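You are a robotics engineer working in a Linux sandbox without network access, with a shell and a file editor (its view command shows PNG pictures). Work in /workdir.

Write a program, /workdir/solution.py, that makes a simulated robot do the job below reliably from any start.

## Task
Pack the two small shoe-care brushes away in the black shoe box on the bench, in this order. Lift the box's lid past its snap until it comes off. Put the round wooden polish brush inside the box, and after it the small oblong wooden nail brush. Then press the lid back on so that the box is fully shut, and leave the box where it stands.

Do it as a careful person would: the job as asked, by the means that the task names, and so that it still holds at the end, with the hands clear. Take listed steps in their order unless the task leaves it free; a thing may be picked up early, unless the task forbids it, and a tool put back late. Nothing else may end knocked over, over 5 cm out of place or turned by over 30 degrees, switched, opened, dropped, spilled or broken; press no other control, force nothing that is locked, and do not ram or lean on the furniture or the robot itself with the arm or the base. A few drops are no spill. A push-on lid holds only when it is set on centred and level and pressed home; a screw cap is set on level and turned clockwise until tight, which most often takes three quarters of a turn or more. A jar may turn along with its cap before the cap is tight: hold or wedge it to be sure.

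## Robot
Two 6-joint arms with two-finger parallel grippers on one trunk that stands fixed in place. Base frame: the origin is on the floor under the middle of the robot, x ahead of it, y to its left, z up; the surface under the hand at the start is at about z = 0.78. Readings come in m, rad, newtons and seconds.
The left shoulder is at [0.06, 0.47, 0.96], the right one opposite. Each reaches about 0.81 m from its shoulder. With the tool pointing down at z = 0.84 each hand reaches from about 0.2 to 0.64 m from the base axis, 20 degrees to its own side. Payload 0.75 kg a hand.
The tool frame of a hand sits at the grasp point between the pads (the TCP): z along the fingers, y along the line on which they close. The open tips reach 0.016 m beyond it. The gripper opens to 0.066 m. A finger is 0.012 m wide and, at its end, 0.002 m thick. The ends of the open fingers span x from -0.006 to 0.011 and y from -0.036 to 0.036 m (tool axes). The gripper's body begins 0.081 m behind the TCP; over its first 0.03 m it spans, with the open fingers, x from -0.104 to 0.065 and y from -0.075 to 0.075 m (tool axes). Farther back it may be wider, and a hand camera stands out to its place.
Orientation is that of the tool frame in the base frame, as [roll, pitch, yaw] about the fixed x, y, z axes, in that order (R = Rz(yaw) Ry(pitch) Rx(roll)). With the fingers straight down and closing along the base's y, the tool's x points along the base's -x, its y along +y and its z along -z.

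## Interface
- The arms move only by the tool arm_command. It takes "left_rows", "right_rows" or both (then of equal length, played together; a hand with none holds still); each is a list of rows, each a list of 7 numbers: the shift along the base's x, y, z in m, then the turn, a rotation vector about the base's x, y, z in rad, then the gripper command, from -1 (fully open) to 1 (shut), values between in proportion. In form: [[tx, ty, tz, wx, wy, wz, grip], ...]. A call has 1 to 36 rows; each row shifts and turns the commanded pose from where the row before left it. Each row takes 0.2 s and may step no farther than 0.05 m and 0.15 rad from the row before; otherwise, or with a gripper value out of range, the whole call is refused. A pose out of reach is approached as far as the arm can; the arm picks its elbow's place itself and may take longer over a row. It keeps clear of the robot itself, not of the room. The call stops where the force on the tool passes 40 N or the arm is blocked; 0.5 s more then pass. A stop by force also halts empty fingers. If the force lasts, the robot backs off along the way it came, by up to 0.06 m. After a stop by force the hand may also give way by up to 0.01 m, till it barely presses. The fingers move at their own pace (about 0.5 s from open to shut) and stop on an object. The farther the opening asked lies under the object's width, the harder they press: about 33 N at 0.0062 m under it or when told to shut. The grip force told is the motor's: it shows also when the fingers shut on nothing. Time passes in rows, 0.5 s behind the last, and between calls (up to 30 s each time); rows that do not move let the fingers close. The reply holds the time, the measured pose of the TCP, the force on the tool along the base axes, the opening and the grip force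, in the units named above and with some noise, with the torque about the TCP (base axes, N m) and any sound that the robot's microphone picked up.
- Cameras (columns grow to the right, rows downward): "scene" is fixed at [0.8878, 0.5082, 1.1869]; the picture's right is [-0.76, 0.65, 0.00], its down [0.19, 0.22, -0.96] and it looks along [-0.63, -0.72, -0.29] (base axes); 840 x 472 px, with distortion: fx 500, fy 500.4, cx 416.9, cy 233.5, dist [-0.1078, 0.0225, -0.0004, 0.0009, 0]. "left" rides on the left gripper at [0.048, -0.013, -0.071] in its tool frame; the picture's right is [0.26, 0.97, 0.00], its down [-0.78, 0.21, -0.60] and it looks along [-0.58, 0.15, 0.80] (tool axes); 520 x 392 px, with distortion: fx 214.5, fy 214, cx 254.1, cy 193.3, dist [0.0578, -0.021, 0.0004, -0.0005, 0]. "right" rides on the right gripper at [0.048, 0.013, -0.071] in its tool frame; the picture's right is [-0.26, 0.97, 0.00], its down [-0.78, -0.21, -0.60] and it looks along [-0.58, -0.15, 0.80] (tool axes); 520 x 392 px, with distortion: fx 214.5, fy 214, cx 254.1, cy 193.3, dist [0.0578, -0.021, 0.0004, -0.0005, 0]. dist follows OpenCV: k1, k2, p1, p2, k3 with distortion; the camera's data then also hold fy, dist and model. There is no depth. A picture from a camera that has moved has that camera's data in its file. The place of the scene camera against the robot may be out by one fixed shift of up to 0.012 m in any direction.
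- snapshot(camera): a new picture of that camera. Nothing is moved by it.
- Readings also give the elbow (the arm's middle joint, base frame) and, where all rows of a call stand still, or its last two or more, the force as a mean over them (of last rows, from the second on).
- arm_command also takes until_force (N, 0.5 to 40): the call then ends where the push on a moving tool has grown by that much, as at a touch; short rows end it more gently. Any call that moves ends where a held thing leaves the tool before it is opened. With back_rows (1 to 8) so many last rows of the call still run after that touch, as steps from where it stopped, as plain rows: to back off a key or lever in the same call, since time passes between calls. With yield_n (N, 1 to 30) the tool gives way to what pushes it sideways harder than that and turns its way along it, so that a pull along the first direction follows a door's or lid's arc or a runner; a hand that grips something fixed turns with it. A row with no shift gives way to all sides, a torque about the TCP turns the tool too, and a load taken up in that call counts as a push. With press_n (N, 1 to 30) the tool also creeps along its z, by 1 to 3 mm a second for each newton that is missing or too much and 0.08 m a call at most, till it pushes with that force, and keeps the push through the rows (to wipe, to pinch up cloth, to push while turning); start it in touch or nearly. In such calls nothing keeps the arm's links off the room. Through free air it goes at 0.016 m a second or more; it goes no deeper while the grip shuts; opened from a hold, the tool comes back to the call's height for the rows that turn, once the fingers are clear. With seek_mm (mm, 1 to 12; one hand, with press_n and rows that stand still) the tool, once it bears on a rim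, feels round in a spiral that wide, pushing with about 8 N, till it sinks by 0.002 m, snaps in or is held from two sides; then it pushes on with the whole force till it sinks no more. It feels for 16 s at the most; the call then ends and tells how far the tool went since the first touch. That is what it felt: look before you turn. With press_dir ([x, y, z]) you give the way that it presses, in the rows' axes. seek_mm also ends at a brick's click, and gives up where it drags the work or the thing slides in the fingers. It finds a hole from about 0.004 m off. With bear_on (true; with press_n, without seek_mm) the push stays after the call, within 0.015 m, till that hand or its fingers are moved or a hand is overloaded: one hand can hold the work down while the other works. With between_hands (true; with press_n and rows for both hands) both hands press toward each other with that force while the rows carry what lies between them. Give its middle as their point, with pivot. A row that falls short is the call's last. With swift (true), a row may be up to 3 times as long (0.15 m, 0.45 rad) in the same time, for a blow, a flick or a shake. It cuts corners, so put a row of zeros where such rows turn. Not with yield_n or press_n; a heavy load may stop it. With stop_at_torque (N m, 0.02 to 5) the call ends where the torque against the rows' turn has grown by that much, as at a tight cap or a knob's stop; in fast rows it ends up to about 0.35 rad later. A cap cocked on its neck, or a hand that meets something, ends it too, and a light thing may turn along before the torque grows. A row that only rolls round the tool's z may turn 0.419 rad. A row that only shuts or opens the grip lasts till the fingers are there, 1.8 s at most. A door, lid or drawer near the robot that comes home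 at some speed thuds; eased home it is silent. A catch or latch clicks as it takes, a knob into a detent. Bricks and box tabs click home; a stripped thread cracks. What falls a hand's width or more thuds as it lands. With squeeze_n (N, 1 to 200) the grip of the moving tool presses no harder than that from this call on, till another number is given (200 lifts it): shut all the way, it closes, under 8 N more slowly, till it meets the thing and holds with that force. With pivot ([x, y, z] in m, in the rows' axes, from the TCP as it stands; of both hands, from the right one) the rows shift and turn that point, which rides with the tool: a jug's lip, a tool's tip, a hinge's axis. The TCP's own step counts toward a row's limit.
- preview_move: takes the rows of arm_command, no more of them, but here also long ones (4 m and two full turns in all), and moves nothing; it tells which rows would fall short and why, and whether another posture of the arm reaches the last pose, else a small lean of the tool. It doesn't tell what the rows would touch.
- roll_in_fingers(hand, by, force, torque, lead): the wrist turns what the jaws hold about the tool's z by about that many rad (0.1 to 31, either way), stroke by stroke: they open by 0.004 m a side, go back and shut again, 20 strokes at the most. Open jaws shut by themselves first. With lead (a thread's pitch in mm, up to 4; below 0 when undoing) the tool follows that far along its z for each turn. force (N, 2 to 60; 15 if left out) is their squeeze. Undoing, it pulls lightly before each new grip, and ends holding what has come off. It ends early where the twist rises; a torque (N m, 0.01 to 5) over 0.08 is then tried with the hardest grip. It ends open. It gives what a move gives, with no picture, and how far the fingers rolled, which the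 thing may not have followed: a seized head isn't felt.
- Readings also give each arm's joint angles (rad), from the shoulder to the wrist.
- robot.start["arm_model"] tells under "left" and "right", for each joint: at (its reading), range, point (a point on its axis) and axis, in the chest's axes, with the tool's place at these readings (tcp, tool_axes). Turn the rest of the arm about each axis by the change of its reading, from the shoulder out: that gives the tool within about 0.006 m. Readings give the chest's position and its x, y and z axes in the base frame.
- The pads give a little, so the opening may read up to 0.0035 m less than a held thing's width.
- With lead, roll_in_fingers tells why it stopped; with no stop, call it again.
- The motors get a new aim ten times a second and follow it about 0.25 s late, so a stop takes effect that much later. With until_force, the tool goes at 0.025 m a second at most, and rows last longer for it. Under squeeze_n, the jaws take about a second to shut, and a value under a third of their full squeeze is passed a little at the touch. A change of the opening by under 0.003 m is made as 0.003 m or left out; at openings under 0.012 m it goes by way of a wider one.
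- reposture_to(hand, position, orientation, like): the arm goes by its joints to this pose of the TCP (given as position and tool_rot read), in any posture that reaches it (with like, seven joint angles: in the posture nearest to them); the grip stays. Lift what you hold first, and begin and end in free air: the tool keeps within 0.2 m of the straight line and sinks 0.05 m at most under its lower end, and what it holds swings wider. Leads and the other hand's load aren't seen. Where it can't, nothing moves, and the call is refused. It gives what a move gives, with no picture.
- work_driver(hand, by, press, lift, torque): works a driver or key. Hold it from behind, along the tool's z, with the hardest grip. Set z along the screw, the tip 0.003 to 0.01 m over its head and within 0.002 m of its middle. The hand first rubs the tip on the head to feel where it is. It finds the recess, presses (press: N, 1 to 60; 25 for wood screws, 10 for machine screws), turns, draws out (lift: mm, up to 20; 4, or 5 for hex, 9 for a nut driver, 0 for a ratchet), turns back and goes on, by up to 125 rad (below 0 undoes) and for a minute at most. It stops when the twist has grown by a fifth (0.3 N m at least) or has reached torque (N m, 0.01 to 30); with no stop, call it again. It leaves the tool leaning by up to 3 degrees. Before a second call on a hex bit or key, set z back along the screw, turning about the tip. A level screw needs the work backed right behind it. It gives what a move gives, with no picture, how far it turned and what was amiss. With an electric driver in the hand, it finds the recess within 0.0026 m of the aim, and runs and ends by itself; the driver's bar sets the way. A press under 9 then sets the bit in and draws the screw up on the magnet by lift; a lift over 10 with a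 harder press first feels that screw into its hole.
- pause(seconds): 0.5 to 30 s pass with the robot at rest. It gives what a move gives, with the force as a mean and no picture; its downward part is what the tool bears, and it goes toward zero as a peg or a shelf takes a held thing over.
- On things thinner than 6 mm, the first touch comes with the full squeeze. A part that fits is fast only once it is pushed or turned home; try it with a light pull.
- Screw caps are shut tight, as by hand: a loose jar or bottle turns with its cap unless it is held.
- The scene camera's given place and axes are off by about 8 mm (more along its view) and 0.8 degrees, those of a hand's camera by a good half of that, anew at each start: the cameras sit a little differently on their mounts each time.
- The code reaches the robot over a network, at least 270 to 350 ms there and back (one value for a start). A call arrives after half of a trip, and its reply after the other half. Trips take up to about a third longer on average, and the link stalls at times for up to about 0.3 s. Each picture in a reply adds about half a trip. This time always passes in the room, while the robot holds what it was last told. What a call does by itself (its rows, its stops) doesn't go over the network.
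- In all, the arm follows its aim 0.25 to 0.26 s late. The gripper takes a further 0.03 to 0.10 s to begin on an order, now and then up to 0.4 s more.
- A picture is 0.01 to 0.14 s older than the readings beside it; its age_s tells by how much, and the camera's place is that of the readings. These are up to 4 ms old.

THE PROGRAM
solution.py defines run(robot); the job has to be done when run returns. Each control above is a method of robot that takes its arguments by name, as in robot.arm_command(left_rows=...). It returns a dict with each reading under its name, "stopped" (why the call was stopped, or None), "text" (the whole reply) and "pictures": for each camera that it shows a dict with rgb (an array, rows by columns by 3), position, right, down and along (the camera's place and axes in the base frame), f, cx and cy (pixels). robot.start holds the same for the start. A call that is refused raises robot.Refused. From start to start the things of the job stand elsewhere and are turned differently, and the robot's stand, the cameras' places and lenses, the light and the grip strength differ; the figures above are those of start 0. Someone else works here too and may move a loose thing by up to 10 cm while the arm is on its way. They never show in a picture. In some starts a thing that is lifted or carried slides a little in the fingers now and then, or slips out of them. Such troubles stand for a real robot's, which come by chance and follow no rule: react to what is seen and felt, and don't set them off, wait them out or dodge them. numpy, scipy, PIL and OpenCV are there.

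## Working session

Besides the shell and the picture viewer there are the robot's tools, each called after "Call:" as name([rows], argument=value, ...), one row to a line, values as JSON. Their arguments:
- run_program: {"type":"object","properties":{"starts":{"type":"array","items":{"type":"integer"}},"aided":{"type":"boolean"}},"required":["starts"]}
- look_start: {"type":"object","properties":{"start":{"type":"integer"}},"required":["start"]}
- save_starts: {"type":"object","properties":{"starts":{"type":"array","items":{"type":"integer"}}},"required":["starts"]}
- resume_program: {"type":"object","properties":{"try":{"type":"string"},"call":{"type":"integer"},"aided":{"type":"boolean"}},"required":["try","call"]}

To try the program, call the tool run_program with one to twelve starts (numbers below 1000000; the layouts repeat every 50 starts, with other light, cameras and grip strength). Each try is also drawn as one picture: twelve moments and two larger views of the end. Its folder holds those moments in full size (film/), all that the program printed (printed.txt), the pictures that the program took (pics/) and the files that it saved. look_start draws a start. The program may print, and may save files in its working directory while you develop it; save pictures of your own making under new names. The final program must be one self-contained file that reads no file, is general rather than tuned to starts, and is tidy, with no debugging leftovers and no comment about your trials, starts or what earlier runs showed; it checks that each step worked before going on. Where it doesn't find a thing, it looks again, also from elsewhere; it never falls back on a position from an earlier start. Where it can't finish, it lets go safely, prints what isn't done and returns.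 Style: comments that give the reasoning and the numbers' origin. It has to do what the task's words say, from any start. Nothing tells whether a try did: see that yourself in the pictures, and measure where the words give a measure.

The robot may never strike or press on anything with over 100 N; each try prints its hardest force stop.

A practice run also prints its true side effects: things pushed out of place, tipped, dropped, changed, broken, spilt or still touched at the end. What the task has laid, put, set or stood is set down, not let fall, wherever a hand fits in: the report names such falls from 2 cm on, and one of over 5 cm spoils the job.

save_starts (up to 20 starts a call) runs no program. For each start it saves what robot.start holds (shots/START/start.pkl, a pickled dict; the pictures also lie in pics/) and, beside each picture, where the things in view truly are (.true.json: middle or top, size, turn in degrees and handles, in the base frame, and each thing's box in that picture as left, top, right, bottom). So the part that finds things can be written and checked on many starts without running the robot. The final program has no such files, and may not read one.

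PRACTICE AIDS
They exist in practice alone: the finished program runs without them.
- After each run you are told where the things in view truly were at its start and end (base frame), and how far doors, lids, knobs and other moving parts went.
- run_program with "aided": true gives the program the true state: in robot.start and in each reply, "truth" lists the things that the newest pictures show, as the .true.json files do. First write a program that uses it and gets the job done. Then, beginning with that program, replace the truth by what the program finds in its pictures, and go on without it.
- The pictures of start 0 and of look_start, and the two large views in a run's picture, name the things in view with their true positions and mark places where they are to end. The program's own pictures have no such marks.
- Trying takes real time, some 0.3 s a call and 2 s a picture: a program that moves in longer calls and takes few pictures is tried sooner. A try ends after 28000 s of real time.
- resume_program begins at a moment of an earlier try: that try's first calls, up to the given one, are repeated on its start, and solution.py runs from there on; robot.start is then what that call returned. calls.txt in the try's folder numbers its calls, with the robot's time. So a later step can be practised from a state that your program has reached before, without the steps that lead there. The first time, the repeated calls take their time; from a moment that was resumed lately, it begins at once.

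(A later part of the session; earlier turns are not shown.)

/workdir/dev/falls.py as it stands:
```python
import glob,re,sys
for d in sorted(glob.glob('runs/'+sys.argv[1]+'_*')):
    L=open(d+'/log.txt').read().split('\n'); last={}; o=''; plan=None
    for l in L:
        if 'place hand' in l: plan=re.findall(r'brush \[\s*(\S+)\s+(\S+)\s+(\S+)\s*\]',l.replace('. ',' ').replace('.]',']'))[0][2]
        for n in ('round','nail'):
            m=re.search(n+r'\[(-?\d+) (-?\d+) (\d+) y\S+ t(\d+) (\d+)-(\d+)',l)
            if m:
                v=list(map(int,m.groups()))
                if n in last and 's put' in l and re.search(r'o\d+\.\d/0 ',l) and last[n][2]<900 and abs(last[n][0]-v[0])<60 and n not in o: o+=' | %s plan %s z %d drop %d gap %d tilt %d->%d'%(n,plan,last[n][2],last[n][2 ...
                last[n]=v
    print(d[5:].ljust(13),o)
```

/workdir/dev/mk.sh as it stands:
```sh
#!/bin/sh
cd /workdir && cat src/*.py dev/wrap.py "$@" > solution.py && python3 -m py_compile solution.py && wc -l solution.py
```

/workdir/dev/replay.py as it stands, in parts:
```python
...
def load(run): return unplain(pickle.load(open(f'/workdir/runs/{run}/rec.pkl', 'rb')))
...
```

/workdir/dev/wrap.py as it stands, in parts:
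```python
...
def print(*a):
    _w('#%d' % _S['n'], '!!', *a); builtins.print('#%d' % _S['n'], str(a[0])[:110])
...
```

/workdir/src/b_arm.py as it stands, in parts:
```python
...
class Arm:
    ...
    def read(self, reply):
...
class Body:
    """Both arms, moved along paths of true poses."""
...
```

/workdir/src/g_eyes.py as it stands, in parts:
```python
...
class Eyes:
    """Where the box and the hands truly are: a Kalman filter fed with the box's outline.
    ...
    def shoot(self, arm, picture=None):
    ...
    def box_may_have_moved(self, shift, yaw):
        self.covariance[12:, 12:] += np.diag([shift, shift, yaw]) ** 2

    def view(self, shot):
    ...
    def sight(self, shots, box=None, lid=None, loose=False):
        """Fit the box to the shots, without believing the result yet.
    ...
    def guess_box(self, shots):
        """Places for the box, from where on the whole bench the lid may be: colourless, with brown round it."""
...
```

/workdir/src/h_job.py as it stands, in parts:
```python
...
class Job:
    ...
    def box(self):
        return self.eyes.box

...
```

```bash
cd /workdir; sed -n 1,290p src/h_job.py
```

```text
# ---------------------------------------------------------------- the job

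def at_tip(point, R):
    """The hand pose that puts the middle of the finger ends at a point."""
    return Pose(np.asarray(point) - R @ TIP, R)


def slanting(degrees, closing):
    """Tool axes for fingers that point along +y, so many degrees downward."""
    return tool_axes(turn(X, -degrees) @ Y, closing)


def inward(side):
    """Tool axes for fingers that come down at 45 degrees onto the box's left (1) or right (-1) end."""
    return tool_axes([0, -side, -1], side * X)


def raised(pose):
    """The pose at the height at which a hand, and what it holds, pass over the box and its lid."""
    return pose.shifted(Z * max(1.0 - pose.p[2], 0))


def pinch(depth):
    """The right hand's pose, in the lid's frame, with its lower finger so far under the right end.

    Slanted by 8 degrees, the upper finger gets past the lid's rounded edge even when the box's
    wall lets the lower one only 0.004 m under the skirt.
    """
    return Pose([0, -LID[1] / 2 - 0.0125 + depth, 0.003], slanting(8, Z))


# The lid is too wide for the fingers but for that pinch, and on the bench it would leave no edge
# to get under. So once it is off it is laid astride the box, and slid aside till its middle is
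# 0.02 m short of the box's end: there it still rests by itself.
SET_DOWN, ASIDE = 0.03, 0.13
# The skirt clears the walls by only 0.001 m, less than the hand can aim. So the lid comes down
# rolled, its near skirt well outside the near wall, and nudges the box with it till the two lie
# flush. Still nudging, it is rolled level, so that the far skirt drops just outside its wall,
# and then draws the box back. Each stage holds the arguments of `holding_lid`.
FUNNEL = [(-0.014, 0.022, 5, 9, 1), (-0.014, -0.003, 5, 9, 1), (0.006, -0.003, 5, 9, 1),
          (0.011, -0.011, 5.3, 0, 1), (0.006, -0.019, 6.5, 0, 0.5), (0.0, -0.029, 6.5, 0, 0)]
# Where the left camera sees all of the box between and above its fingers, in the box's frame.
OVERVIEW = Pose([-0.1, 0.08, 0.3], leaning(-20, 0, 0))
# Places from which the left camera searches the bench; the first one shows nearly all of it.
LOOKOUTS = [(0.25, 0.2), (0.33, 0.29), (0.33, 0.11), (0.45, 0.2), (0.25, 0.36), (0.45, 0.34), (0.27, 0.0)]


def on_bench(point, margin):
    """Whether a point lies on the part of the bench that the left hand can get near."""
    return 0.22 - margin < point[0] < 0.8 + margin and -0.3 - margin < point[1] < 0.55 + margin


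class Job:
    def __init__(self, robot):
        self.body = Body(robot)
        self.left, self.right = self.body.arms
        self.eyes = Eyes(self.body)
        self.lost = True        # whether the box has to be searched for
        self.been_off = False   # whether the lid has been seen clear of the box
        self.squeezes = [16, 20, 16, 22]    # for the tries at the snap (N); each shifts the box a little
        self.packed = {}        # the brushes in the box, with their poses in its frame
        self.picked_at = None
        self.failed_grips = []

    @property
    def box(self):
        return self.eyes.box

    @property
    def lid(self):
        return self.eyes.lid

    @property
    def snapped(self):
        """The snap pops as it gives, and is heard again as it takes."""
        return self.body.sounds.rfind("snap") >= self.body.sounds.rfind("pop")

    def shoot(self, *arms):
        return [self.eyes.shoot(arm) for arm in arms or self.body.arms]

    def travel(self, goals):
        """Take hands to their goals by way of a safe height."""
        self.body.move({arm: arm.route(raised(arm.pose), raised(goal), goal) for arm, goal in goals.items()},
                       step=0.04, swing=0.14)

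    def draw_back(self, *arms):
        """Take hands that reach in from the side away from the box, gently at first."""
        for way, step in ((0.015, 0.004), (0.045, 0.02)):
            self.body.move({arm: arm.pose.shifted(-way * unit(arm.pose.R[:, 2] * [1, 1, 0])) for arm in arms},
                           step=step, touching=True)
        self.eyes.box_may_have_moved(0.008, 0.04)
        for arm in arms:
            arm.gap = FULL_OPENING

    # ------------------------------------------------------------ the box

    def find_box(self):
        """Search the bench for the box, then take a closer look from beside where it seems to be."""
        first = self.box is None
        pictures = self.body.robot.start["pictures"]
        shots = [self.eyes.shoot(arm, pictures[arm.side]) for arm in self.body.arms] if first else self.shoot()
        for x, y, z in ((-0.12, 0.35, 0.23), (-0.2, 0.2, 0.3), (-0.1, 0.26, 0.33)):
            middle = self.box.p if self.eyes.find_box(shots) else np.array([0.5, 0, BENCH])
            self.travel({arm: Pose(middle + [x, side * y, z], leaning(0, 10, 0))
                         for arm, side in zip(self.body.arms, (1, -1))})
            shots = shots[-2:] + self.shoot()
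            # Beside the box the fingers stand out against the bare bench.
            for arm in self.body.arms:
                if arm not in self.eyes.mounted and not arm.load:
                    self.eyes.fit_mount([shot for shot in shots if shot.arm is arm])
            if self.eyes.find_box(shots) and len(self.eyes.mounted) == 2:
                self.lost = False
                return
        raise Setback("the shoe box was not found")

    def check_box(self, *arms):
        if not self.eyes.look(self.shoot(*arms)):
            self.lost = True
            raise Setback("the box is not where it was")

    def pry(self, squeeze):
        """Work the lid's right end up past the snap.

        The box is lighter than the snap is strong, so it must be held down, and its walls can
        only be held by friction. The hands squeeze it from its ends just under the lid's skirt.
        The right hand then rolls about its far finger, which stays put on the wall, so that its
        near finger rises under the skirt.
        """
        left, right = self.body.arms
        pry_R = turn(Z, 3) @ slanting(25, -X)      # turned a little, so that the far finger bears

        def poses(gap, lift=0.0):
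            # The skirt ends 0.084 m up, and the round brush, which may stand close by, 0.062 m.
            # The far finger is in line with the left hand, or the squeeze would turn the box.
            return {left: self.box * at_tip([0.003, BOX[1] / 2 + 0.002 + gap, 0.068 + gap], inward(1)),
                    right: self.box * at_tip([-0.013, -BOX[1] / 2 - gap, 0.066 + lift + gap / 3], pry_R)}

        self.travel(poses(0.06))
        self.check_box()
        left.gap, right.gap = 0.0, 0.03
        try:
            self.body.move(poses(0.015), step=0.015)
            self.check_box()
            self.body.settle(poses(0.003), step=0.006, within=0.0015)
            push = {left: -squeeze * self.box.R[:, 1], right: squeeze * self.box.R[:, 1]}
            self.body.move({left: left.pose, right: poses(-0.002)[right]}, least=8, push=push, rest=2)
            start = poses(-0.002, 0.008)[right]
            self.body.move({right: start}, least=3, push=push, rest=1)
            far_tip = start.at([0.002, -0.016, TIP[2]])
            rolled = [start.turned(turn(self.box.R[:, 1], angle), far_tip) for angle in range(0, 55, 6)]
            for k in (3, 6, 9):
                self.body.move({right: rolled[k - 2:k + 1]}, least=2, push=push, rest=1)
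            # Rolled as far as the hand may go, the fingers spread to lift the rest of the way.
            for gap in (0.037, 0.044, 0.05):
                if self.snapped:
                    self.body.set_gap(right, gap)
            right.gap = 0.03
            self.body.move({right: rolled[6].shifted(-0.012 * Z)}, least=5, push={right: 0.6 * push[right]})
        finally:
            self.draw_back(left, right)

    # ------------------------------------------------------------ the lid

    def find_lid(self):
        """See how the lid lies on the box."""
        beside = SHUT * pinch(-0.07 - max(shift_of(self.lid), 0)).shifted(0.02 * Z)
        self.travel({self.left: self.left.within_reach(self.box * OVERVIEW, ahead=0.2), self.right: self.box * beside})
        # A lid that has slipped out of the fingers may lie on the rim anyhow.
        askew = [Pose([x, y, BOX[2] + LID[2] / 4], turn(Z, yaw) @ turn(X, 5))
                 for x, y, yaw in itertools.product((-0.035, 0, 0.035), (-0.09, -0.045, 0), (-15, 0, 15))]
        sight = self.eyes.look_for_lid(self.shoot(), [SHUT, *map(astride, (0, SET_DOWN, 0.08, ASIDE))], askew)
        if not sight:
            self.lost = True
            raise Setback("the lid is not seen on the box")
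        # Where the box's walls hold the lid, they tell its pose better than the pictures do.
        right_down, left_down = ends_down(sight.lid)
        self.eyes.lid = sight.lid if not right_down else SHUT if left_down else astride(shift_of(sight.lid))

    def pinch_lid(self):
        right = self.right
        overhang = -BOX[1] / 2 - self.lid.at([0, -LID[1] / 2, -LID[2] / 2])[1]
        # Told to go 0.004 m into the wall, the finger is sure to get as deep as it can.
        depth = min(overhang + 0.004, 0.014)

        def pose(depth):
            return self.box * self.lid * pinch(depth)

        self.body.move({right: pose(-0.016)}, step=0.015)
        self.check_box(right)
        self.body.settle({right: pose(-0.002)}, step=0.006)
        self.body.move({right: pose(depth)}, step=0.003, touching=True, rest=1)
        self.eyes.box_may_have_moved(0.003, 0.01)
        self.check_box()
        self.body.set_gap(right, 0.0)
        if not 0.028 < right.opening < 0.042 or self.snapped:
            raise Setback("the lid is not loose between the fingers")
        # The pads set the lid's height and roll in the hand, but not its place across them.
        across = (pose(0).inverse() * right.pose).p @ pinch(0).R[0]
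        right.load = pinch(min(depth, overhang)).shifted(across * X).inverse()

    def let_lid_go(self):
        """Open the right hand and lower it till the lid's end hangs midway between the fingers.

        A finger that still touched would drag the lid along, so the hand leaves down its slope.
        """
        self.body.set_gap(self.right, FULL_OPENING)
        height = BENCH + self.lid.at([0, -LID[1] / 2, 0])[2] + 0.002
        free = Pose([*self.right.pose.p[:2], height], self.box.R @ slanting(10, Z))
        self.body.move({self.right: [free, free.shifted(self.box.R @ [0, -0.025, -0.004])]},
                       step=0.005, swing=0.06, touching=True)

    def holding_lid(self, x, z, pitch, roll, yaw):
        """The right hand's pose that has the lid's underside so far across and above the right wall."""
        if not self.right.load:
            raise Setback("the lid has slipped out")
        R = turn(Z, yaw) @ turn(X, pitch) @ turn(Y, -roll)
        lid = Pose([x, -BOX[1] / 2, BOX[2] + z] - R @ [0, SET_DOWN - BOX[1] / 2, -LID[2] / 2], R)
        return self.box * lid * self.right.load.inverse()

    def guide_lid_down(self):
        """Hold the lid clear of the box, look, and bring it down; tell whether its skirts went past the rim."""
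        right = self.right
        self.body.move({right: self.holding_lid(-0.008, 0.038, *FUNNEL[0][2:])}, step=0.008, swing=0.03, touching=True)
        self.eyes.box_may_have_moved(0.005, 0.015)
        sight = self.eyes.look_for_lid(self.shoot(), [None], [None])
        if sight and right.load:
            self.been_off, right.load = True, sight.lid
        self.body.settle({right: self.holding_lid(*FUNNEL[0])}, step=0.008, swing=0.03)
        for stage in FUNNEL[1:-1]:
            self.body.move({right: self.holding_lid(*stage)}, step=0.004, swing=0.02, touching=True)
        # A free hand ends within 0.003 m of its goal. A skirt on the rim holds it up by twice that,
        # and pressing on would lever the lid out of the fingers.
        return right.pose.p[2] < self.holding_lid(*FUNNEL[-2]).p[2] + 0.0045

    def lift_lid(self):
        """Lift the loose lid clear of the box, and lay it astride."""
        right = self.right
        try:
            self.pinch_lid()
            # The far end droops in the pinch, and would jam on the box if it lagged behind.
            lifted = right.pose.turned(turn(self.box.R[:, 0], 4), right.pose.p)
            lifted.p[2] = BENCH + BOX[2] + 0.05
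            self.body.move({right: lifted}, step=0.008, swing=0.03, touching=True)
            if any(self.guide_lid_down() for _ in range(3)):
                self.body.move({right: self.holding_lid(*FUNNEL[-1])}, step=0.004, swing=0.02, touching=True)
            self.eyes.lid = astride(SET_DOWN)
            self.let_lid_go()
        finally:
            self.body.set_gap(right, FULL_OPENING)
            self.draw_back(right)

    def slide_lid_aside(self):
        right = self.right
        try:
            self.pinch_lid()
            way = ASIDE - shift_of(self.lid)
            self.body.move({right: right.pose.shifted(-way * self.box.R[:, 1] + 0.002 * Z)}, step=0.008, touching=True)
            self.eyes.lid = astride(ASIDE)
            self.let_lid_go()
        finally:
            self.body.set_gap(right, FULL_OPENING)
            self.draw_back(right)

    def push_lid(self, side):
        """Push the lid's left (1) or right (-1) end to its place; the other end then drops over the rim."""
        arm = self.left if side > 0 else self.right
        end = self.lid.at([0, side * LID[1] / 2, 0])
        # Pushed low on its skirt, the lid drops most readily.
        home = np.array([0, side * LID[1] / 2, max(end[2] - 0.004, SHUT.p[2] - 0.01)])

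        def pose(point):
            return self.box * at_tip(point, inward(side))

        self.travel({arm: pose(end + [0, side * 0.04, 0.02])})
        self.check_box()
        arm.gap = 0.0
        try:
            self.body.settle({arm: pose(end + side * 0.014 * Y)}, step=0.01)
            # The slanting fingers touch 0.004 m ahead of their middle.
            self.body.move({arm: [pose(end + side * 0.004 * Y), pose(home + side * 0.002 * Y)]}, step=0.006, touching=True)
            # Tilted, the lid only just spans the box. So the fingers go down to the wall, and up it
            # again to lift the skirt by about 0.01 m, which lets the other end clear the rim.
            way = [(0.005, 0), (0.005, -0.026), (-0.005, -0.026), (-0.005, -0.006)]
            self.body.move({arm: [arm.pose.shifted(self.box.R @ [0, side * y, z]) for y, z in way]},
                           step=0.005, touching=True, rest=2)
        finally:
            self.draw_back(arm)
```

```bash
cd /workdir; sed -n 291,531p src/h_job.py
```

```text
    def press_lid(self):
        """Press on the lid's middle, harder each time, till the snap is heard to take."""
        right = self.right

        def pose(height):
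            # Leaning away from the shoulder, the hand gets there with the elbow well bent.
            return self.box * at_tip([0, 0, SHUT.p[2] + LID[2] / 2 + height], leaning(45, -30, 0))

        right.gap = 0.0
        self.travel({self.left: self.box * Pose([-0.12, 0.27, 0.28], DOWN), right: pose(0.03)})
        try:
            # The hand's height is only known to 0.01 m, which is worth 20 N either way.
            for force in range(0, 49, 8):
                self.body.move({right: pose(0.004)}, step=0.006, least=3, push={right: -force * Z}, rest=3)
                if self.snapped or right.force[2] > 30:
                    break
        finally:
            self.body.move({right: pose(0.05)}, step=0.01, touching=True)
            self.eyes.box_may_have_moved(0.005, 0.02)
            right.gap = FULL_OPENING

    def lay_lid_astride(self):
        """Lift the lid and lay it down anew; if it lies too far left to be pinched, push it back first."""
        if shift_of(self.lid) < -0.003:
            self.push_lid(1)
        else:
            self.lift_lid()

    def open_box(self):
        for _ in range(5):
            while self.snapped:
                if not self.squeezes:
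                    raise Setback("the lid's snap does not give")
                self.pry(self.squeezes.pop(0))
            self.find_lid()
            if self.been_off and shift_of(self.lid) > ASIDE - 0.012:
                return
            if self.been_off and ends_down(self.lid)[0] and self.lid is not SHUT:
                self.slide_lid_aside()
            else:
                self.lay_lid_astride()
        raise Setback("the lid does not come aside")

    def close_box(self):
        pushes = 0
        for _ in range(8):
            self.find_lid()
            if self.lid is SHUT:
                if self.snapped:
                    return
                self.press_lid()
            elif pushes < 3 and (ends_down(self.lid)[0] or shift_of(self.lid) > 2 * SET_DOWN):
                self.push_lid(-1)
                pushes += 1
            else:
                self.lay_lid_astride()
                pushes = 0
        raise Setback("the lid does not shut")

    # ------------------------------------------------------------ the brushes

    def left_view(self):
        shots = self.shoot(self.left)
        self.eyes.look(shots)
        view = self.eyes.view(shots[0])
        view.cover((self.box * self.lid).at(LID_PART[0]), 3)
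        return view

    def bench_view(self):
        view = self.left_view()
        view.cover(self.box.at(BOX_PART[0]), 3)
        return view

    def see_in_box(self, brush):
        """Whether the brush shows in the box; its pose is noted."""
        before = len(self.packed) - (brush in self.packed)
        x, y, _ = self.packed[brush].at(brush.middle) if brush in self.packed else 0.08 * Y
        spot, tried = self.box.at([np.clip(x, -0.07, 0.07), np.clip(y, 0.02, 0.13), 0.03]), []
        for _ in range(3):
            tried.append(self.eyes.viewpoint(self.left, spot, tried))
            self.travel({self.left: tried[-1]})
            view = self.left_view()
            view.free &= view.mask(self.box.at(cuboid([*BOX[:2] - 0.016, 0], BOX[2] * Z)), 1)
            finds = find_brushes(view, True, lambda point, margin: over_box(self.box, point, margin))
            own = [find for find in finds if find.brush is brush]
            if own:
                self.packed[brush] = self.box.inverse() * own[0].pose
            # Leaning on a wall or on the other one, a brush may be taken for the wrong kind.
            if own or len(finds) > before > 0:
                return True
        return False

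    def search(self, brush):
        """Look for a brush on the bench, going close to whatever may be it.

        Returns the find and posts for the other brush, or None.
        """
        hints, lookouts, examined, others = [], list(LOOKOUTS), [], []
        while hints or lookouts:
            if hints:
                examined.append(hints.pop(0))
                self.travel({self.left: self.eyes.viewpoint(self.left, examined[-1])})
            else:
                self.travel({self.left: Pose([*lookouts.pop(0), 1.04], DOWN)})
            view = self.bench_view()
            finds = find_brushes(view, False, on_bench)
            others += [find for find in finds if find.score > 0.66]
            for find in sorted(finds, key=lambda find: (find.brush is brush, find.score), reverse=True):
                sure = (find.score > 0.66 and find.visible(view) > 0.75
                        and np.linalg.norm(find.middle - view.camera.p) < 0.33)
                if sure and find.brush is brush:
                    return find, [post for other in others if apart(other.spot, find.spot) > 0.035
                                  for post in posts_for(other.brush, other.pose)]
                if not sure and all(apart(find.spot, other) > 0.03 for other in examined + hints):
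                    hints.insert(0 if find.brush is brush else len(hints), find.middle)
        return None

    def places(self, gap):
        posts = [post for brush, pose in self.packed.items() for post in posts_for(brush, self.box * pose)]
        # With the bench raised to the rim, nothing can be planned to straddle a wall.
        return Places(self.left, Ground(self.box, self.lid, posts, around=BOX[2]), gap)

    def pick(self, find, posts):
        """Grip a brush, looking again at each stage of the way down, and lift it."""
        left, brush = self.left, find.brush
        places = self.places(find.rest.width + 0.012)

        def plan(view=None):
            # Clutter is only guessed from its outline, so it must not rule out every grip.
            for others in (posts + (clutter(view, find) if view else []), posts):
                best = best_grip(left, find, Ground(self.box, self.lid, others), places, self.failed_grips)
                if best:
                    return best
            raise Setback(f"the {brush.name} cannot be reached")

        def again():
            view = self.bench_view()
            new = follow(view, False, find, 0.025)
            # A picture tells nothing along its line of sight, so the least shift that fits it is
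            # taken. The hand's height is about twice as sure as its place over the bench.
            weights = np.array([1, 1, 2])
            ray, shift = unit(weights * (new.middle - view.camera.p)), weights * (new.spot - find.spot)
            shift = (shift - ray * (ray @ shift)) / weights
            if new.score < 0.57 * max(new.visible(view), 0.5) or np.linalg.norm(shift) > 0.015:
                self.failed_grips.append(grip)
                raise Setback(f"the {brush.name} is not where it was")
            return view, new._replace(spot=find.spot + shift)

        grip = plan()
        self.travel({left: hovering(grip, 0.055)})
        view, find = again()
        grip = plan(view)
        self.body.move({left: left.route(hovering(grip, 0.025))}, step=0.015)
        _, close = again()
        grip, find = grip.shifted(close.middle - find.middle), close
        left.gap = min(find.rest.width + 0.024, FULL_OPENING)
        self.body.settle({left: [hovering(grip, 0.0), grip]}, step=0.008, within=0.003)
        self.body.set_gap(left, 0.0)
        if abs(left.opening - find.rest.width) > 0.008:
            self.body.set_gap(left, FULL_OPENING)
            self.failed_grips.append(grip)
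            raise Setback(f"the fingers missed the {brush.name}")
        left.load, self.picked_at = left.pose.inverse() * find.pose, left.pose
        self.body.move({left: left.pose.shifted(0.04 * Z)}, step=0.012)

    def put(self, brush):
        """Set the held brush down in the box."""
        left, held = self.left, self.left.load
        gap = left.opening + 0.014
        place = self.box.inverse() * self.places(gap).best(brush, held)
        # A long move may end 0.02 m low; the brush still has to pass well over the rim.
        hang = -(held.at(brush.points) @ place.R[2]).min()
        above = Pose([*place.p[:2], BOX[2] + 0.045 + max(hang, 0.045)], place.R)
        try:
            self.travel({left: self.box * above})
            self.check_box()
            self.body.settle({left: self.box * above}, within=0.003)
            self.body.move({left: self.box * place.shifted(0.015 * Z)}, step=0.012)
            # The stretched arm stops about 0.004 m short, and a light touch does no harm.
            self.body.move({left: self.box * place.shifted(-0.004 * Z)}, step=0.005, touching=True)
            self.body.set_gap(left, gap)
        finally:
            # Let go or slipped, a brush that left the hand over the box has most likely gone inside.
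            if not left.load and over_box(self.box, left.pose.at(held.p)):
                self.packed[brush] = self.box.inverse() * left.pose * held
            self.body.move({left: raised(left.pose)}, step=0.015, touching=True)
            self.eyes.box_may_have_moved(0.008, 0.03)

    def pack(self, brush):
        left = self.left
        if not left.load:
            left.gap = FULL_OPENING
            found = self.search(brush)
            if not found:
                # In the box it may lie out of sight, under the lid or behind a wall.
                if brush in self.packed or (self.picked_at and self.see_in_box(brush)):
                    return
                raise Setback(f"the {brush.name} was not found")
            self.packed.pop(brush, None)
            self.pick(*found)
        self.put(brush)
        left.gap = FULL_OPENING
        if not self.see_in_box(brush):
            raise Setback(f"the {brush.name} is not seen in the box")

    # ------------------------------------------------------------ the whole

    def insist(self, step):
        """Try a step till it works, each time from what is then seen; tell whether it did."""
        for _ in range(10):
            try:
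                if self.lost:
                    self.find_box()
                step()
                return True
            except (Setback, self.body.robot.Refused) as setback:
                print(f"Setback: {setback}")
        return False

    def leave(self):
        """Put back a brush that is still held, and take both hands clear."""
        if self.left.load:
            self.travel({self.left: self.picked_at.shifted(0.02 * Z)})
            self.body.move({self.left: self.picked_at}, step=0.005, touching=True)
            self.body.set_gap(self.left, FULL_OPENING)
        self.body.move({arm: raised(arm.pose) for arm in self.body.arms})

    def work(self):
        steps = [("take the lid off", self.open_box),
                 (f"put the {ROUND.name} in", lambda: self.pack(ROUND)),
                 (f"put the {NAIL.name} in", lambda: self.pack(NAIL)),
                 ("press the lid back on", self.close_box)]
        while steps and self.insist(steps[0][1]):
            steps.pop(0)
        self.lost = False
        self.insist(self.leave)
        print("Not done: " + "; ".join(name for name, _ in steps) if steps else "Done.")


def run(robot):
    Job(robot).work()
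```

```bash
cd /workdir; ls dev; cat dev/env.py; cat dev/w1.py; ls shots | tr '\n' ' '; ls shots/169 shots/169/pics; cat dev/replay.py
```

```text
__pycache__
an.py
bx.sh
camerr.py
d1.py
d2.py
dl.py
ds.pkl
ds.py
e1.py
e10.py
e11.py
e2.py
e3.py
e4.py
e5.py
e6.py
e7.py
e8.py
e9.py
env.py
falls.py
g1.py
g2.py
ikt.py
k1.py
kin.py
lg.sh
lib0.py
m0.png
m1.png
mk.sh
mont.py
nb.py
nbe.py
nbs.py
nbv.py
nbw.py
o.png
p1.py
p2.py
p3.py
p4.py
p5.py
p6.py
p7.py
p8.py
r1.py
r2.py
replay.py
sub.py
t1.py
t2.py
t3.py
t4.py
t5.py
t6.py
t7.py
t8.py
t9.py
v1.py
v2.py
v3.py
v4.py
v5.py
v6.py
v7.py
v8.py
v9.py
w1.py
wrap.py
x_collect.py
x_fun.py
x_lid.py
x_push.py
import glob,pickle,json,sys,time,os
exec(''.join(open(f).read() for f in sorted(glob.glob('/workdir/src/*.py'))))
np.set_printoptions(precision=3,suppress=True,linewidth=200)
def show(ims,cols,sc=1,path='/workdir/dev/o.png'):
    h=max(i.shape[0] for i in ims); w=max(i.shape[1] for i in ims)
    ims=[np.pad(i,((0,h-i.shape[0]),(0,w-i.shape[1]),(0,0))) for i in ims]
    while len(ims)%cols: ims.append(ims[0]*0)
    o=np.vstack([np.hstack(ims[i:i+cols]) for i in range(0,len(ims),cols)])
    cv2.imwrite(path,cv2.resize(o,None,fx=sc,fy=sc,interpolation=cv2.INTER_AREA if sc<1 else cv2.INTER_CUBIC))
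def bgr(rgb,g=0.7,text=''):
    im=np.ascontiguousarray((255*(np.clip(rgb,0,255)[...,::-1]/255.)**g).astype(np.uint8))
    cv2.putText(im,text,(4,14),0,0.5,(0,255,255),1); return im
def dotsat(im,uv,c=(0,255,0),r=1):
    for u in uv: cv2.circle(im,(int(round(u[0]*4)),int(round(u[1]*4))),int(r*4),c,-1,cv2.LINE_AA,2)
exec(open('/workdir/dev/env.py').read())
import types
rows=[]; ims=[]
def grey(raw,p):
    rgb=cv2.blur(raw,(5,5)).reshape(-1,3); w=rgb[:,0]/(rgb[:,2]+1); return np.log(rgb[w<np.percentile(w,p)].mean(0))

for d in sorted(glob.glob('shots/*')):
    st=pickle.load(open(d+'/start.pkl','rb')); T={t['name']:t for c in ['scene','left','right'] for t in json.load(open(f'{d}/pics/000_{c}.true.json'))['things']}
    body=Body(types.SimpleNamespace(start=st)); e=Eyes(body); box=Pose([*T['shoe box']['centre'][:2],BENCH])
    for arm in body.arms:
        v=e.view(e.shoot(arm,st['pictures'][arm.side])); raw=st['pictures'][arm.side]['rgb'].astype(np.float32)
        top=cv2.erode(v.mask(box.at(cuboid([.15,.27,0],.12*Z)),0)&v.free,np.ones((15,15)))>0
        if top.sum()<200: continue
        fm=np.zeros_like(v.free)
        for c,_ in finger_parts(.066,0): fm|=v.mask(v.pose.at(c),0)
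        fm=cv2.erode(fm,np.ones((15,15)))>0
        f2=np.zeros_like(v.free)
        for c,_ in finger_parts(.066,1): f2|=v.mask(v.pose.at(c),0)
        f2=(cv2.erode(f2,np.ones((15,15)))>0)&~fm
        bench=cv2.erode(v.mask(cuboid([.08,.5,0],[.29,0,.78]),0)&v.free&(1-v.mask(box.at(BOX_PART[0]),15)),np.ones((5,5)))>0
        med=lambda m: np.median(raw[m],0)
        rat=lambda m: np.median(np.log((cv2.blur(raw,(5,5))[m]+1)/(cv2.blur(raw,(5,5))[m][:,1:2]+1)),0)[[0,2]]
        rows.append([int(d[6:]),arm.side=='left',med(top)[1],med(fm)[1],med(bench)[1],*rat(top),*rat(fm),*rat(f2),*rat(bench),np.median(v.brown[top]),np.median(v.light[top]),*np.log(raw[fm|f2].mean(0)),*np.log(raw.mean((0,1))),*np.log(np.median(raw[v.free>0],0)),*np.log(np.median(raw[fm|f2],0)),*grey(raw,33),*grey(raw,50),*grey(raw,60)])
A=np.array(rows); np.save('/tmp/A.npy',A)
names='start left topG fingG benchG topR topB f1R f1B f2R f2B benR benB topbrown toplight'.split()
for k,n in enumerate(names[2:],2): print(n.ljust(9),np.percentile(A[:,k],[0,5,25,50,75,95,100]))
for n,k in (('f1',7),('f2',9),('bench',11)): 
    D=A[:,5:7]-A[:,k:k+2]; print('top -',n,D.mean(0),D.std(0),np.abs(D-D.mean(0)).max(0))
print(A[np.argsort(-A[:,13])[:8]][:,[0,1,2,3,4,5,6,7,8,13,14]])
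for n,k in (('fing mean',15),('all mean',18),('free median',21),('fing median',24),('g33',27),('g50',30),('g60',33)):
    c=A[:,[k,k+2]]-A[:,k+1:k+2]; D=A[:,5:7]-c; Db=A[:,11:13]-c; L=np.log(A[:,[2,4]])-A[:,k+1:k+2]
    print(n,np.exp(np.median(A[:,k:k+3],0)),'top',D.std(0),np.abs(D-D.mean(0)).max(0),'bench',Db.std(0),'level',L.std(0),np.abs(L-L.mean(0)).max(0))
print(A[:,5:7].std(0),A[:,11:13].std(0),np.log(A[:,[2,4]]).std(0))
print(A[np.argsort(A[:,2])[[0,1,2,3,-4,-3,-2,-1]]][:,:5])
0 1 10 11 12 13 14 15 16 169 17 18 19 2 200 201 202 203 204 205 206 207 208 209 210 211 212 213 214 215 216 217 218 250 251 252 253 254 255 256 257 258 259 260 261 262 263 264 265 266 267 268 269 3 300 301 302 303 304 305 306 307 308 309 310 311 312 313 314 315 316 317 318 319 350 351 352 353 354 355 356 357 358 359 360 361 362 363 364 365 366 367 368 369 4 5 6 7 8 9 shots/169:
pics
start.pkl

shots/169/pics:
000_left.json
000_left.png
000_left.true.json
000_right.json
000_right.png
000_right.true.json
000_scene.json
000_scene.png
000_scene.true.json
# offline replay of recorded sights:  from dev/env.py namespace
exec(open('/workdir/dev/env.py').read())
import pickle, types, time
def unplain(x):
    if isinstance(x, (list, tuple)) and len(x) == 3 and isinstance(x[0], str) and x[0] == 'Pose': return Pose(x[1], x[2])
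    if isinstance(x, dict): return {k: unplain(v) for k, v in x.items()}
    if isinstance(x, list): return [unplain(v) for v in x]
    return x
def load(run): return unplain(pickle.load(open(f'/workdir/runs/{run}/rec.pkl', 'rb')))
class FA:
    def __init__(s, side): s.side = side
    @property
    def pose(s): return s.reading.plus(s.J @ s.offset)
def rebuild(r):
    arms = {s: FA(s) for s in ('left', 'right')}
    for s, a in arms.items(): a.reading, a.J = r['arms'][s]; a.offset = r['offsets'][s]; a.load = r['loads'][s]
    e = Eyes.__new__(Eyes); e.body = types.SimpleNamespace(arms=tuple(arms.values()), **arms)
    e.mounts = {arms[s]: p for s, p in r['mounts'].items()}; e.slots = {arms['left']: slice(0, 6), arms['right']: slice(6, 12)}
    e.box, e.covariance, e.lid = r['box'], r['cov'].copy(), r.get('lid', SHUT)
    e.given = {}
    shots = [Shot(**{**s, 'arm': arms[s['arm']]}) for s in r['shots']]
    for sh in shots: e.given[sh.arm] = sh.reading.inverse() * camera_frame(sh.picture)
    k = {x: (arms[y] if isinstance(y, str) else y) for x, y in r['k'].items()}
    return e, shots, k
def _bgr(v): return bgr(v.rgb,.65)
def overlay(v, things):
    im = _bgr(v); own, P, O, matt = outlines(v, things)
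    S, free, wrong = edge_strengths(v, P, O * np.linalg.norm(P - v.camera.p, axis=1, keepdims=True) / v.K[0, 0], matt, 3)
    for u, st, fr, ow, wr in zip(v.pixels(P), S, free, own, wrong):
        if fr: cv2.circle(im, (int(u[0] * 4), int(u[1] * 4)), 10 if wr else 5, ((255, 255, 0) if ow else (0, 255, 0)) if st[2:5].max() > .1 and abs(st.argmax() - 3) < 2 else ((255, 0, 255) if ow else (0, 0, 255)), -1, cv2.LINE_AA, 2)
    return im
def grid(ims, cols):
    ims = list(ims)
    while len(ims) % cols: ims.append(ims[0] * 0)
    cv2.imwrite('/workdir/dev/o.png', np.vstack([np.hstack(ims[i:i + cols]) for i in range(0, len(ims), cols)]))
_fit=fit_outlines; LAST=[0]
def fit_outlines(views, things, movers):
    f=_fit(views, things, movers); LAST[0]=(views,things); return f
def truth_rel(r):
    T=r['truth']; b,l=T['shoe box'],T['box lid']; R=turn(Z,b['yaw']+90)
    return R.T@(np.array(l['centre'])-b['centre']-[0,0,.044]), l['yaw']-b['yaw'], l['tilt']
def describe(e,s):
    o='%s %s s%.1f box %s y%.1f'%(s.hits.astype(int),np.round(s.shares,2),s.surprise,np.round(s.box.p[:2]*1000).astype(int),np.degrees(log(s.box.R)[2]))
    if s.lid is not None:
        h=e.body.right; lid=h.reading.plus(h.J@s.offsets[h])*s.lid if h.load else s.box*s.lid; rel=(s.box*SHUT).inverse()*lid
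        o+=' lid %s %s'%(np.round(rel.p*1000).astype(int),np.round(np.degrees(log(rel.R)),1))
    return o
```

```bash
cd /workdir; export OMP_NUM_THREADS=1 OPENBLAS_NUM_THREADS=1; cat > dev/w2.py <<'EOF'
exec(open('/workdir/dev/env.py').read())
import types
starts=sys.argv[1:]
for d in starts:
    d='shots/'+d
    st=pickle.load(open(d+'/start.pkl','rb')); T={t['name']:t for c in ['scene','left','right'] for t in json.load(open(f'{d}/pics/000_{c}.true.json'))['things']}
    out=d
    for wb in (0,1):
        body=Body(types.SimpleNamespace(start=st)); e=Eyes(body)
        if not wb: e.gains={a:np.ones(3,np.float32) for a in body.arms}
        shots=[e.shoot(arm,st['pictures'][arm.side]) for arm in body.arms]
        e.covariance[12:], e.covariance[:, 12:] = 0, 0; e.box_may_have_moved(0.02, 0.12)
        best=max((e.sight(shots,g) for g in e.guess_box(shots)),key=lambda s:s.merit)
        out+='  | h%d s%.2f err %s'%(best.hits[0],best.shares[0],np.round((best.box.p[:2]-T['shoe box']['centre'][:2])*1000))
    print(out, np.round(e.gains[body.left],2),np.round(e.gains[body.right],2),e.view(shots[0]).rgb.dtype,flush=True)
EOF
time (python3 dev/w2.py 169 214 10 366 355 251 > /tmp/a.txt & python3 dev/w2.py 253 258 262 368 203 304 > /tmp/b.txt; wait); cat /tmp/a.txt /tmp/b.txt
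```

```text
shots/169  | h53 s0.46 err [-10.   5.]  | h106 s0.92 err [-9. 12.] [1.01 1.01 0.97] [0.83 0.98 1.02] float32
shots/214  | h64 s0.70 err [-0. -5.]  | h89 s0.96 err [  3. -14.] [0.9  0.93 0.94] [0.79 0.86 0.89] float32
shots/10  | h108 s0.82 err [-0. 30.]  | h128 s0.97 err [-4. 20.] [1.   1.01 0.98] [0.88 0.98 1.  ] float32
shots/366  | h97 s0.79 err [12. -7.]  | h120 s0.95 err [11. -7.] [0.96 1.01 1.09] [0.9  0.96 1.  ] float32
shots/355  | h78 s0.92 err [ 14. -10.]  | h82 s0.96 err [ 13. -10.] [1.02 1.05 1.07] [0.99 1.04 1.07] float32
shots/251  | h124 s0.96 err [18.  1.]  | h126 s0.98 err [16.  2.] [0.69 0.7  0.69] [0.87 0.88 0.87] float32
shots/253  | h119 s0.95 err [ 6. -3.]  | h121 s0.97 err [12. -2.] [0.98 0.96 0.9 ] [0.79 0.8  0.8 ] float32
shots/258  | h128 s0.96 err [ 0. -3.]  | h130 s0.98 err [ 1. -9.] [0.84 0.82 0.81] [0.95 0.99 0.98] float32
shots/262  | h115 s0.99 err [-0.  1.]  | h109 s0.96 err [-2.  1.] [1.2  1.21 1.16] [0.96 0.98 0.97] float32
shots/368  | h110 s0.92 err [-5. 13.]  | h112 s0.93 err [-5. 17.] [1.02 1.1  1.07] [0.77 0.77 0.74] float32
shots/203  | h116 s0.88 err [8. 8.]  | h125 s0.93 err [ 8. -1.] [0.96 0.94 0.92] [0.9  0.96 0.98] float32
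shots/304  | h114 s0.93 err [6. 4.]  | h117 s0.96 err [6. 5.] [0.87 0.9  0.91] [0.84 0.85 0.85] float32
real	0m11.178s
user	0m20.210s
sys	0m1.284s
```

```bash
cd /workdir; sh dev/mk.sh; cp -r src old/src032
```

```text
1854 solution.py
```

Call:
run_program(starts=[169,214,10,366,355,251,253,258,262,368,203,304], aided=true)

```text
start 169: the program ran to its end; ended at 268 s after 134 calls; force stops 0; side effects: none; picture: runs/036_start169/film.png
truly, at the start (base frame, m): shoe box middle [0.46, -0.15, 0.838], turned -90.0 degrees; round polish brush middle [0.565, 0.051, 0.811], turned 3.0 degrees; nail brush middle [0.353, 0.089, 0.797], turned -53.0 degrees; box lid middle [0.46, -0.15, 0.882], turned -90.0 degrees
truly, at the end (base frame, m): shoe box middle [0.468, -0.142, 0.838], turned -91.0 degrees; box lid middle [0.468, -0.142, 0.882], turned -91.0 degrees
truly, parts that move: left bench drawer slides from 0 (shut) to 320 (open) mm: 0 at the start, 0 to 0 on the way, 0 at the end
#134 Done.

start 214: the program ran to its end; ended at 271 s after 136 calls; force stops 0; side effects: round polish brush was let fall 3 cm into its place; picture: runs/036_start214/film.png
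truly, at the start (base frame, m): shoe box middle [0.51, -0.15, 0.838], turned -90.0 degrees; round polish brush middle [0.605, 0.058, 0.811], turned 24.0 degrees; nail brush middle [0.572, 0.17, 0.797], turned -169.0 degrees; box lid middle [0.51, -0.15, 0.882], turned -90.0 degrees
truly, at the end (base frame, m): shoe box middle [0.507, -0.15, 0.838], turned -90.0 degrees; box lid middle [0.507, -0.15, 0.882], turned -90.0 degrees
truly, parts that move: left bench drawer slides from 0 (shut) to 320 (open) mm: 0 at the start, 0 to 0 on the way, 0 at the end
#136 Done.

start 10: the program ran to its end; ended at 284 s after 135 calls; force stops 0; side effects: none; picture: runs/036_start10/film.png
truly, at the start (base frame, m): shoe box middle [0.46, -0.1, 0.838], turned -90.0 degrees; round polish brush middle [0.568, 0.212, 0.811], turned 108.0 degrees; nail brush middle [0.496, 0.119, 0.797], turned 1.0 degrees; box lid middle [0.46, -0.1, 0.882], turned -90.0 degrees
truly, at the end (base frame, m): shoe box middle [0.466, -0.095, 0.838], turned -90.0 degrees; box lid middle [0.466, -0.095, 0.882], turned -90.0 degrees
truly, parts that move: left bench drawer slides from 0 (shut) to 320 (open) mm: 0 at the start, 0 to 0 on the way, 0 at the end
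#135 Done.

start 366: the program ran to its end; ended at 266 s after 138 calls; force stops 0; side effects: none; picture: runs/036_start366/film.png
truly, at the start (base frame, m): shoe box middle [0.46, -0.1, 0.838], turned -90.0 degrees; round polish brush middle [0.484, 0.155, 0.811], turned -153.0 degrees; nail brush middle [0.369, 0.194, 0.797], turned -52.0 degrees; box lid middle [0.46, -0.1, 0.882], turned -90.0 degrees
truly, at the end (base frame, m): shoe box middle [0.467, -0.1, 0.838], turned -89.0 degrees; box lid middle [0.467, -0.1, 0.882], turned -89.0 degrees
#138 Done.

start 355: the program ran to its end; ended at 264 s after 138 calls; force stops 0; side effects: none; picture: runs/036_start355/film.png
truly, at the start (base frame, m): shoe box middle [0.51, -0.1, 0.838], turned -90.0 degrees; round polish brush middle [0.586, 0.233, 0.811], turned 57.0 degrees; nail brush middle [0.34, 0.21, 0.797], turned -31.0 degrees; box lid middle [0.51, -0.1, 0.882], turned -90.0 degrees
truly, at the end (base frame, m): shoe box middle [0.512, -0.098, 0.838], turned -90.0 degrees; box lid middle [0.512, -0.098, 0.882], turned -90.0 degrees
truly, parts that move: left bench drawer slides from 0 (shut) to 320 (open) mm: 0 at the start, 0 to 0 on the way, 0 at the end; right bench drawer slides from 0 (shut) to 320 (open) mm: 0 at the start, 0 to 0 on the way, 0 at the end
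#138 Done.

start 251: the program ran to its end; ended at 291 s after 145 calls; force stops 1, the hardest at 40 N; side effects: none; picture: runs/036_start251/film.png
truly, at the start (base frame, m): shoe box middle [0.46, -0.05, 0.838], turned -90.0 degrees; round polish brush middle [0.542, 0.164, 0.811], turned 26.0 degrees; nail brush middle [0.268, 0.145, 0.797], turned 22.0 degrees; box lid middle [0.46, -0.05, 0.882], turned -90.0 degrees
truly, at the end (base frame, m): shoe box middle [0.46, -0.046, 0.838], turned -89.0 degrees; box lid middle [0.46, -0.046, 0.882], turned -89.0 degrees; right bench drawer middle [0.447, -0.46, 0.672], slid to 0.0 (shut 0.0, open 0.32); left bench drawer middle [0.448, 0.2, 0.672], slid to 0.0 (shut 0.0, open 0.32)
truly, parts that move: right bench drawer slides from 0 (shut) to 320 (open) mm: 0 at the start, 0 to 0 on the way, 0 at the end; left bench drawer slides from 0 (shut) to 320 (open) mm: 0 at the start, 0 to 0 on the way, 0 at the end
#95 Setback: the nail brush is not where it was
#145 Done.

start 253: the program ran to its end; ended at 304 s after 151 calls; force stops 0; side effects: nail brush was let fall 3 cm into its place; picture: runs/036_start253/film.png
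truly, at the start (base frame, m): shoe box middle [0.46, -0.1, 0.838], turned -90.0 degrees; round polish brush middle [0.607, 0.101, 0.811], turned -43.0 degrees; nail brush middle [0.378, 0.241, 0.797], turned -130.0 degrees; box lid middle [0.46, -0.1, 0.882], turned -90.0 degrees
truly, at the end (base frame, m): shoe box middle [0.468, -0.092, 0.838], turned -90.0 degrees; box lid middle [0.468, -0.092, 0.882], turned -91.0 degrees
truly, parts that move: left bench drawer slides from 0 (shut) to 320 (open) mm: 0 at the start, 0 to 0 on the way, 0 at the end
#151 Done.

start 258: the program ran to its end; ended at 297 s after 142 calls; force stops 0; side effects: none; picture: runs/036_start258/film.png
truly, at the start (base frame, m): shoe box middle [0.46, -0.1, 0.838], turned -90.0 degrees; round polish brush middle [0.575, 0.146, 0.811], turned 146.0 degrees; nail brush middle [0.344, 0.159, 0.797], turned -160.0 degrees; box lid middle [0.46, -0.1, 0.882], turned -90.0 degrees
truly, at the end (base frame, m): shoe box middle [0.467, -0.088, 0.838], turned -90.0 degrees; box lid middle [0.467, -0.088, 0.882], turned -90.0 degrees
#72 Setback: the round polish brush is not where it was
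#142 Done.

start 262: the program ran to its end; ended at 307 s after 153 calls; force stops 0; side effects: none; picture: runs/036_start262/film.png
truly, at the start (base frame, m): shoe box middle [0.46, -0.05, 0.838], turned -90.0 degrees; round polish brush middle [0.626, 0.158, 0.811], turned -107.0 degrees; nail brush middle [0.305, 0.202, 0.797], turned -180.0 degrees; box lid middle [0.46, -0.05, 0.882], turned -90.0 degrees
truly, at the end (base frame, m): shoe box middle [0.462, -0.05, 0.838], turned -90.0 degrees; box lid middle [0.462, -0.05, 0.882], turned -90.0 degrees
truly, parts that move: left bench drawer slides from 0 (shut) to 320 (open) mm: 0 at the start, 0 to 0 on the way, 0 at the end
#56 Setback: the box is not where it was
#153 Done.

start 368: the program ran to its end; ended at 280 s after 134 calls; force stops 0; side effects: none; picture: runs/036_start368/film.png
truly, at the start (base frame, m): shoe box middle [0.46, -0.05, 0.838], turned -90.0 degrees; round polish brush middle [0.536, 0.15, 0.811], turned -44.0 degrees; nail brush middle [0.305, 0.255, 0.797], turned -108.0 degrees; box lid middle [0.46, -0.05, 0.882], turned -90.0 degrees
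truly, at the end (base frame, m): shoe box middle [0.461, -0.052, 0.838], turned -90.0 degrees; box lid middle [0.461, -0.052, 0.882], turned -90.0 degrees
truly, parts that move: left bench drawer slides from 0 (shut) to 320 (open) mm: 0 at the start, 0 to 0 on the way, 0 at the end
#134 Done.

start 203: the program ran to its end; ended at 317 s after 148 calls; force stops 0; side effects: none; picture: runs/036_start203/film.png
truly, at the start (base frame, m): shoe box middle [0.46, -0.1, 0.838], turned -90.0 degrees; round polish brush middle [0.607, 0.101, 0.811], turned -43.0 degrees; nail brush middle [0.378, 0.241, 0.797], turned -130.0 degrees; box lid middle [0.46, -0.1, 0.882], turned -90.0 degrees
truly, at the end (base frame, m): shoe box middle [0.466, -0.096, 0.838], turned -90.0 degrees; box lid middle [0.466, -0.096, 0.882], turned -90.0 degrees
#101 Setback: the nail brush is not where it was
#148 Done.

start 304: the program ran to its end; ended at 273 s after 138 calls; force stops 0; side effects: none; picture: runs/036_start304/film.png
truly, at the start (base frame, m): shoe box middle [0.46, -0.05, 0.838], turned -90.0 degrees; round polish brush middle [0.646, 0.196, 0.811], turned -56.0 degrees; nail brush middle [0.437, 0.291, 0.797], turned -82.0 degrees; box lid middle [0.46, -0.05, 0.882], turned -90.0 degrees; left bench drawer middle [0.448, 0.2, 0.672], slid to 0.0 (shut 0.0, open 0.32)
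truly, at the end (base frame, m): shoe box middle [0.466, -0.043, 0.838], turned -91.0 degrees; box lid middle [0.466, -0.043, 0.882], turned -91.0 degrees; right bench drawer middle [0.447, -0.46, 0.672], slid to 0.0 (shut 0.0, open 0.32); left bench drawer middle [0.448, 0.2, 0.672], slid to 0.0 (shut 0.0, open 0.32)
truly, parts that move: left bench drawer slides from 0 (shut) to 320 (open) mm: 0 at the start, 0 to 0 on the way, 0 at the end; right bench drawer slides from 0 (shut) to 320 (open) mm: 0 at the start, 0 to 0 on the way, 0 at the end
#138 Done.
```

```bash
cd /workdir; for s in 169 214 10 366 355 251 253 258 262 368 203 304; do echo $s $(tail -1 runs/036_start$s/log.txt | cut -c1-220); done; python3 dev/falls.py 036; cat dev/lg.sh; grep -n ">>" runs/036_start251/log.txt | cut -c1-250
```

```text
169 end lid[468 -142 882 y-91 t0 864-900] box[468 -142 838 y-91 t0 780-896] round[491 -15 815 y0 t0 784-846] nail[456 -58 801 y98 t0 784-818]
214 end lid[507 -150 882 y-90 t0 864-900] box[507 -150 838 y-90 t0 780-896] round[437 -72 815 y52 t0 784-846] nail[480 -56 829 y-62 t71 778-879]
10 end lid[466 -95 882 y-90 t0 864-900] box[466 -95 838 y-90 t0 780-896] round[439 -38 815 y16 t0 784-846] nail[491 4 801 y-90 t0 784-818]
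366 end lid[467 -100 882 y-89 t0 864-900] box[467 -100 838 y-89 t0 780-896] round[439 -1 815 y-64 t0 784-846] nail[490 -35 801 y-84 t0 784-818]
355 end lid[512 -98 882 y-90 t0 864-900] box[512 -98 838 y-90 t0 780-896] round[446 -27 815 y53 t0 784-846] nail[503 -24 801 y-56 t0 784-818]
251 end lid[460 -46 882 y-89 t0 864-900] box[460 -46 838 y-89 t0 780-896] round[440 8 815 y-3 t0 784-846] nail[490 55 801 y93 t0 784-818]
253 end lid[468 -92 882 y-91 t0 864-900] box[468 -92 838 y-90 t0 780-896] round[478 -24 815 y-60 t0 784-846] nail[437 -4 801 y-96 t0 784-818]
258 end lid[467 -88 882 y-90 t0 864-900] box[467 -88 838 y-90 t0 780-896] round[447 -35 815 y125 t0 784-846] nail[501 13 801 y-79 t0 784-818]
262 end lid[462 -50 882 y-90 t0 864-900] box[462 -50 838 y-90 t0 780-896] round[467 8 815 y-158 t0 784-846] nail[429 41 801 y-99 t0 784-818]
368 end lid[461 -52 882 y-90 t0 864-900] box[461 -52 838 y-90 t0 780-896] round[438 3 815 y-54 t0 784-846] nail[490 48 801 y-86 t0 784-818]
203 end lid[466 -96 882 y-90 t0 864-900] box[466 -96 838 y-90 t0 780-896] round[440 -37 815 y-76 t0 784-846] nail[486 4 801 y-85 t0 784-818]
304 end lid[466 -43 882 y-91 t0 864-900] box[466 -43 838 y-91 t0 780-896] round[445 15 815 y-146 t0 784-846] nail[499 62 801 y-90 t0 784-818]
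036_start10    | round plan 816 z 818 drop 3 gap 1 tilt 2->0 | nail plan 819 z 817 drop 16 gap -4 tilt 33->0
036_start169   | round plan 838 z 835 drop 20 gap 15 tilt 13->0 | nail plan 836 z 832 drop 31 gap 0 tilt 46->0
036_start203   | round plan 816 z 818 drop 3 gap -1 tilt 7->0 | nail plan 817 z 818 drop 17 gap -4 tilt 31->0
036_start214   | round plan 846 z 843 drop 28 gap 18 tilt 22->0 | nail plan 834 z 831 drop 2 gap -4 tilt 67->70
036_start251   | round plan 818 z 815 drop 0 gap 0 tilt 1->0 | nail plan 810 z 809 drop 8 gap -1 tilt 12->0
036_start253   | round plan 816 z 818 drop 3 gap -1 tilt 9->0 | nail plan 813 z 832 drop 31 gap 15 tilt 20->0
036_start258   | round plan 816 z 817 drop 2 gap -1 tilt 5->0 | nail plan 819 z 822 drop 21 gap -4 tilt 35->0
036_start262   | round plan 818 z 819 drop 4 gap 0 tilt 9->0 | nail plan 807 z 809 drop 8 gap -1 tilt 11->0
036_start304   | round plan 816 z 817 drop 2 gap -1 tilt 7->0 | nail plan 809 z 810 drop 9 gap -2 tilt 13->0
036_start355   | round plan 827 z 824 drop 8 gap 5 tilt 10->2 | nail plan 826 z 827 drop 26 gap -5 tilt 50->0
036_start366   | round plan 814 z 816 drop 1 gap 0 tilt 2->0 | nail plan 820 z 823 drop 22 gap -5 tilt 38->0
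036_start368   | round plan 817 z 816 drop 1 gap 0 tilt 2->0 | nail plan 811 z 811 drop 10 gap -2 tilt 15->0
#!/bin/sh
# compact log: lg.sh run from to
sed -e 's/   */ /g' -e 's/\[ /[/g' -e 's/\. / /g' -e 's/\.\]/]/g' -e 's/ d[lr] \[[^]]*\] [0-9.]*//g' -e 's/<[a-z_]*//' -e 's/ o6[56]\.[0-9]\/0//g' -e 's/ 780-896//' /workdir/runs/$1/log.txt | awk -v a=${2:-0} -v b=${3:-9999} '{n=substr($1,2)+0; if ($1!~/^#/ || (n>=a && n<=b)) print}' | cut -c1-${4:-175}
18:#18 >> ['heard: pop']
150:#115 >> ['stopped in row 9 (left hand): the force on the tool passed its limit at 40 N (the readings are from after the stop); the commanded pose is now the measured one']
183:#140 >> ['heard: snap']
```

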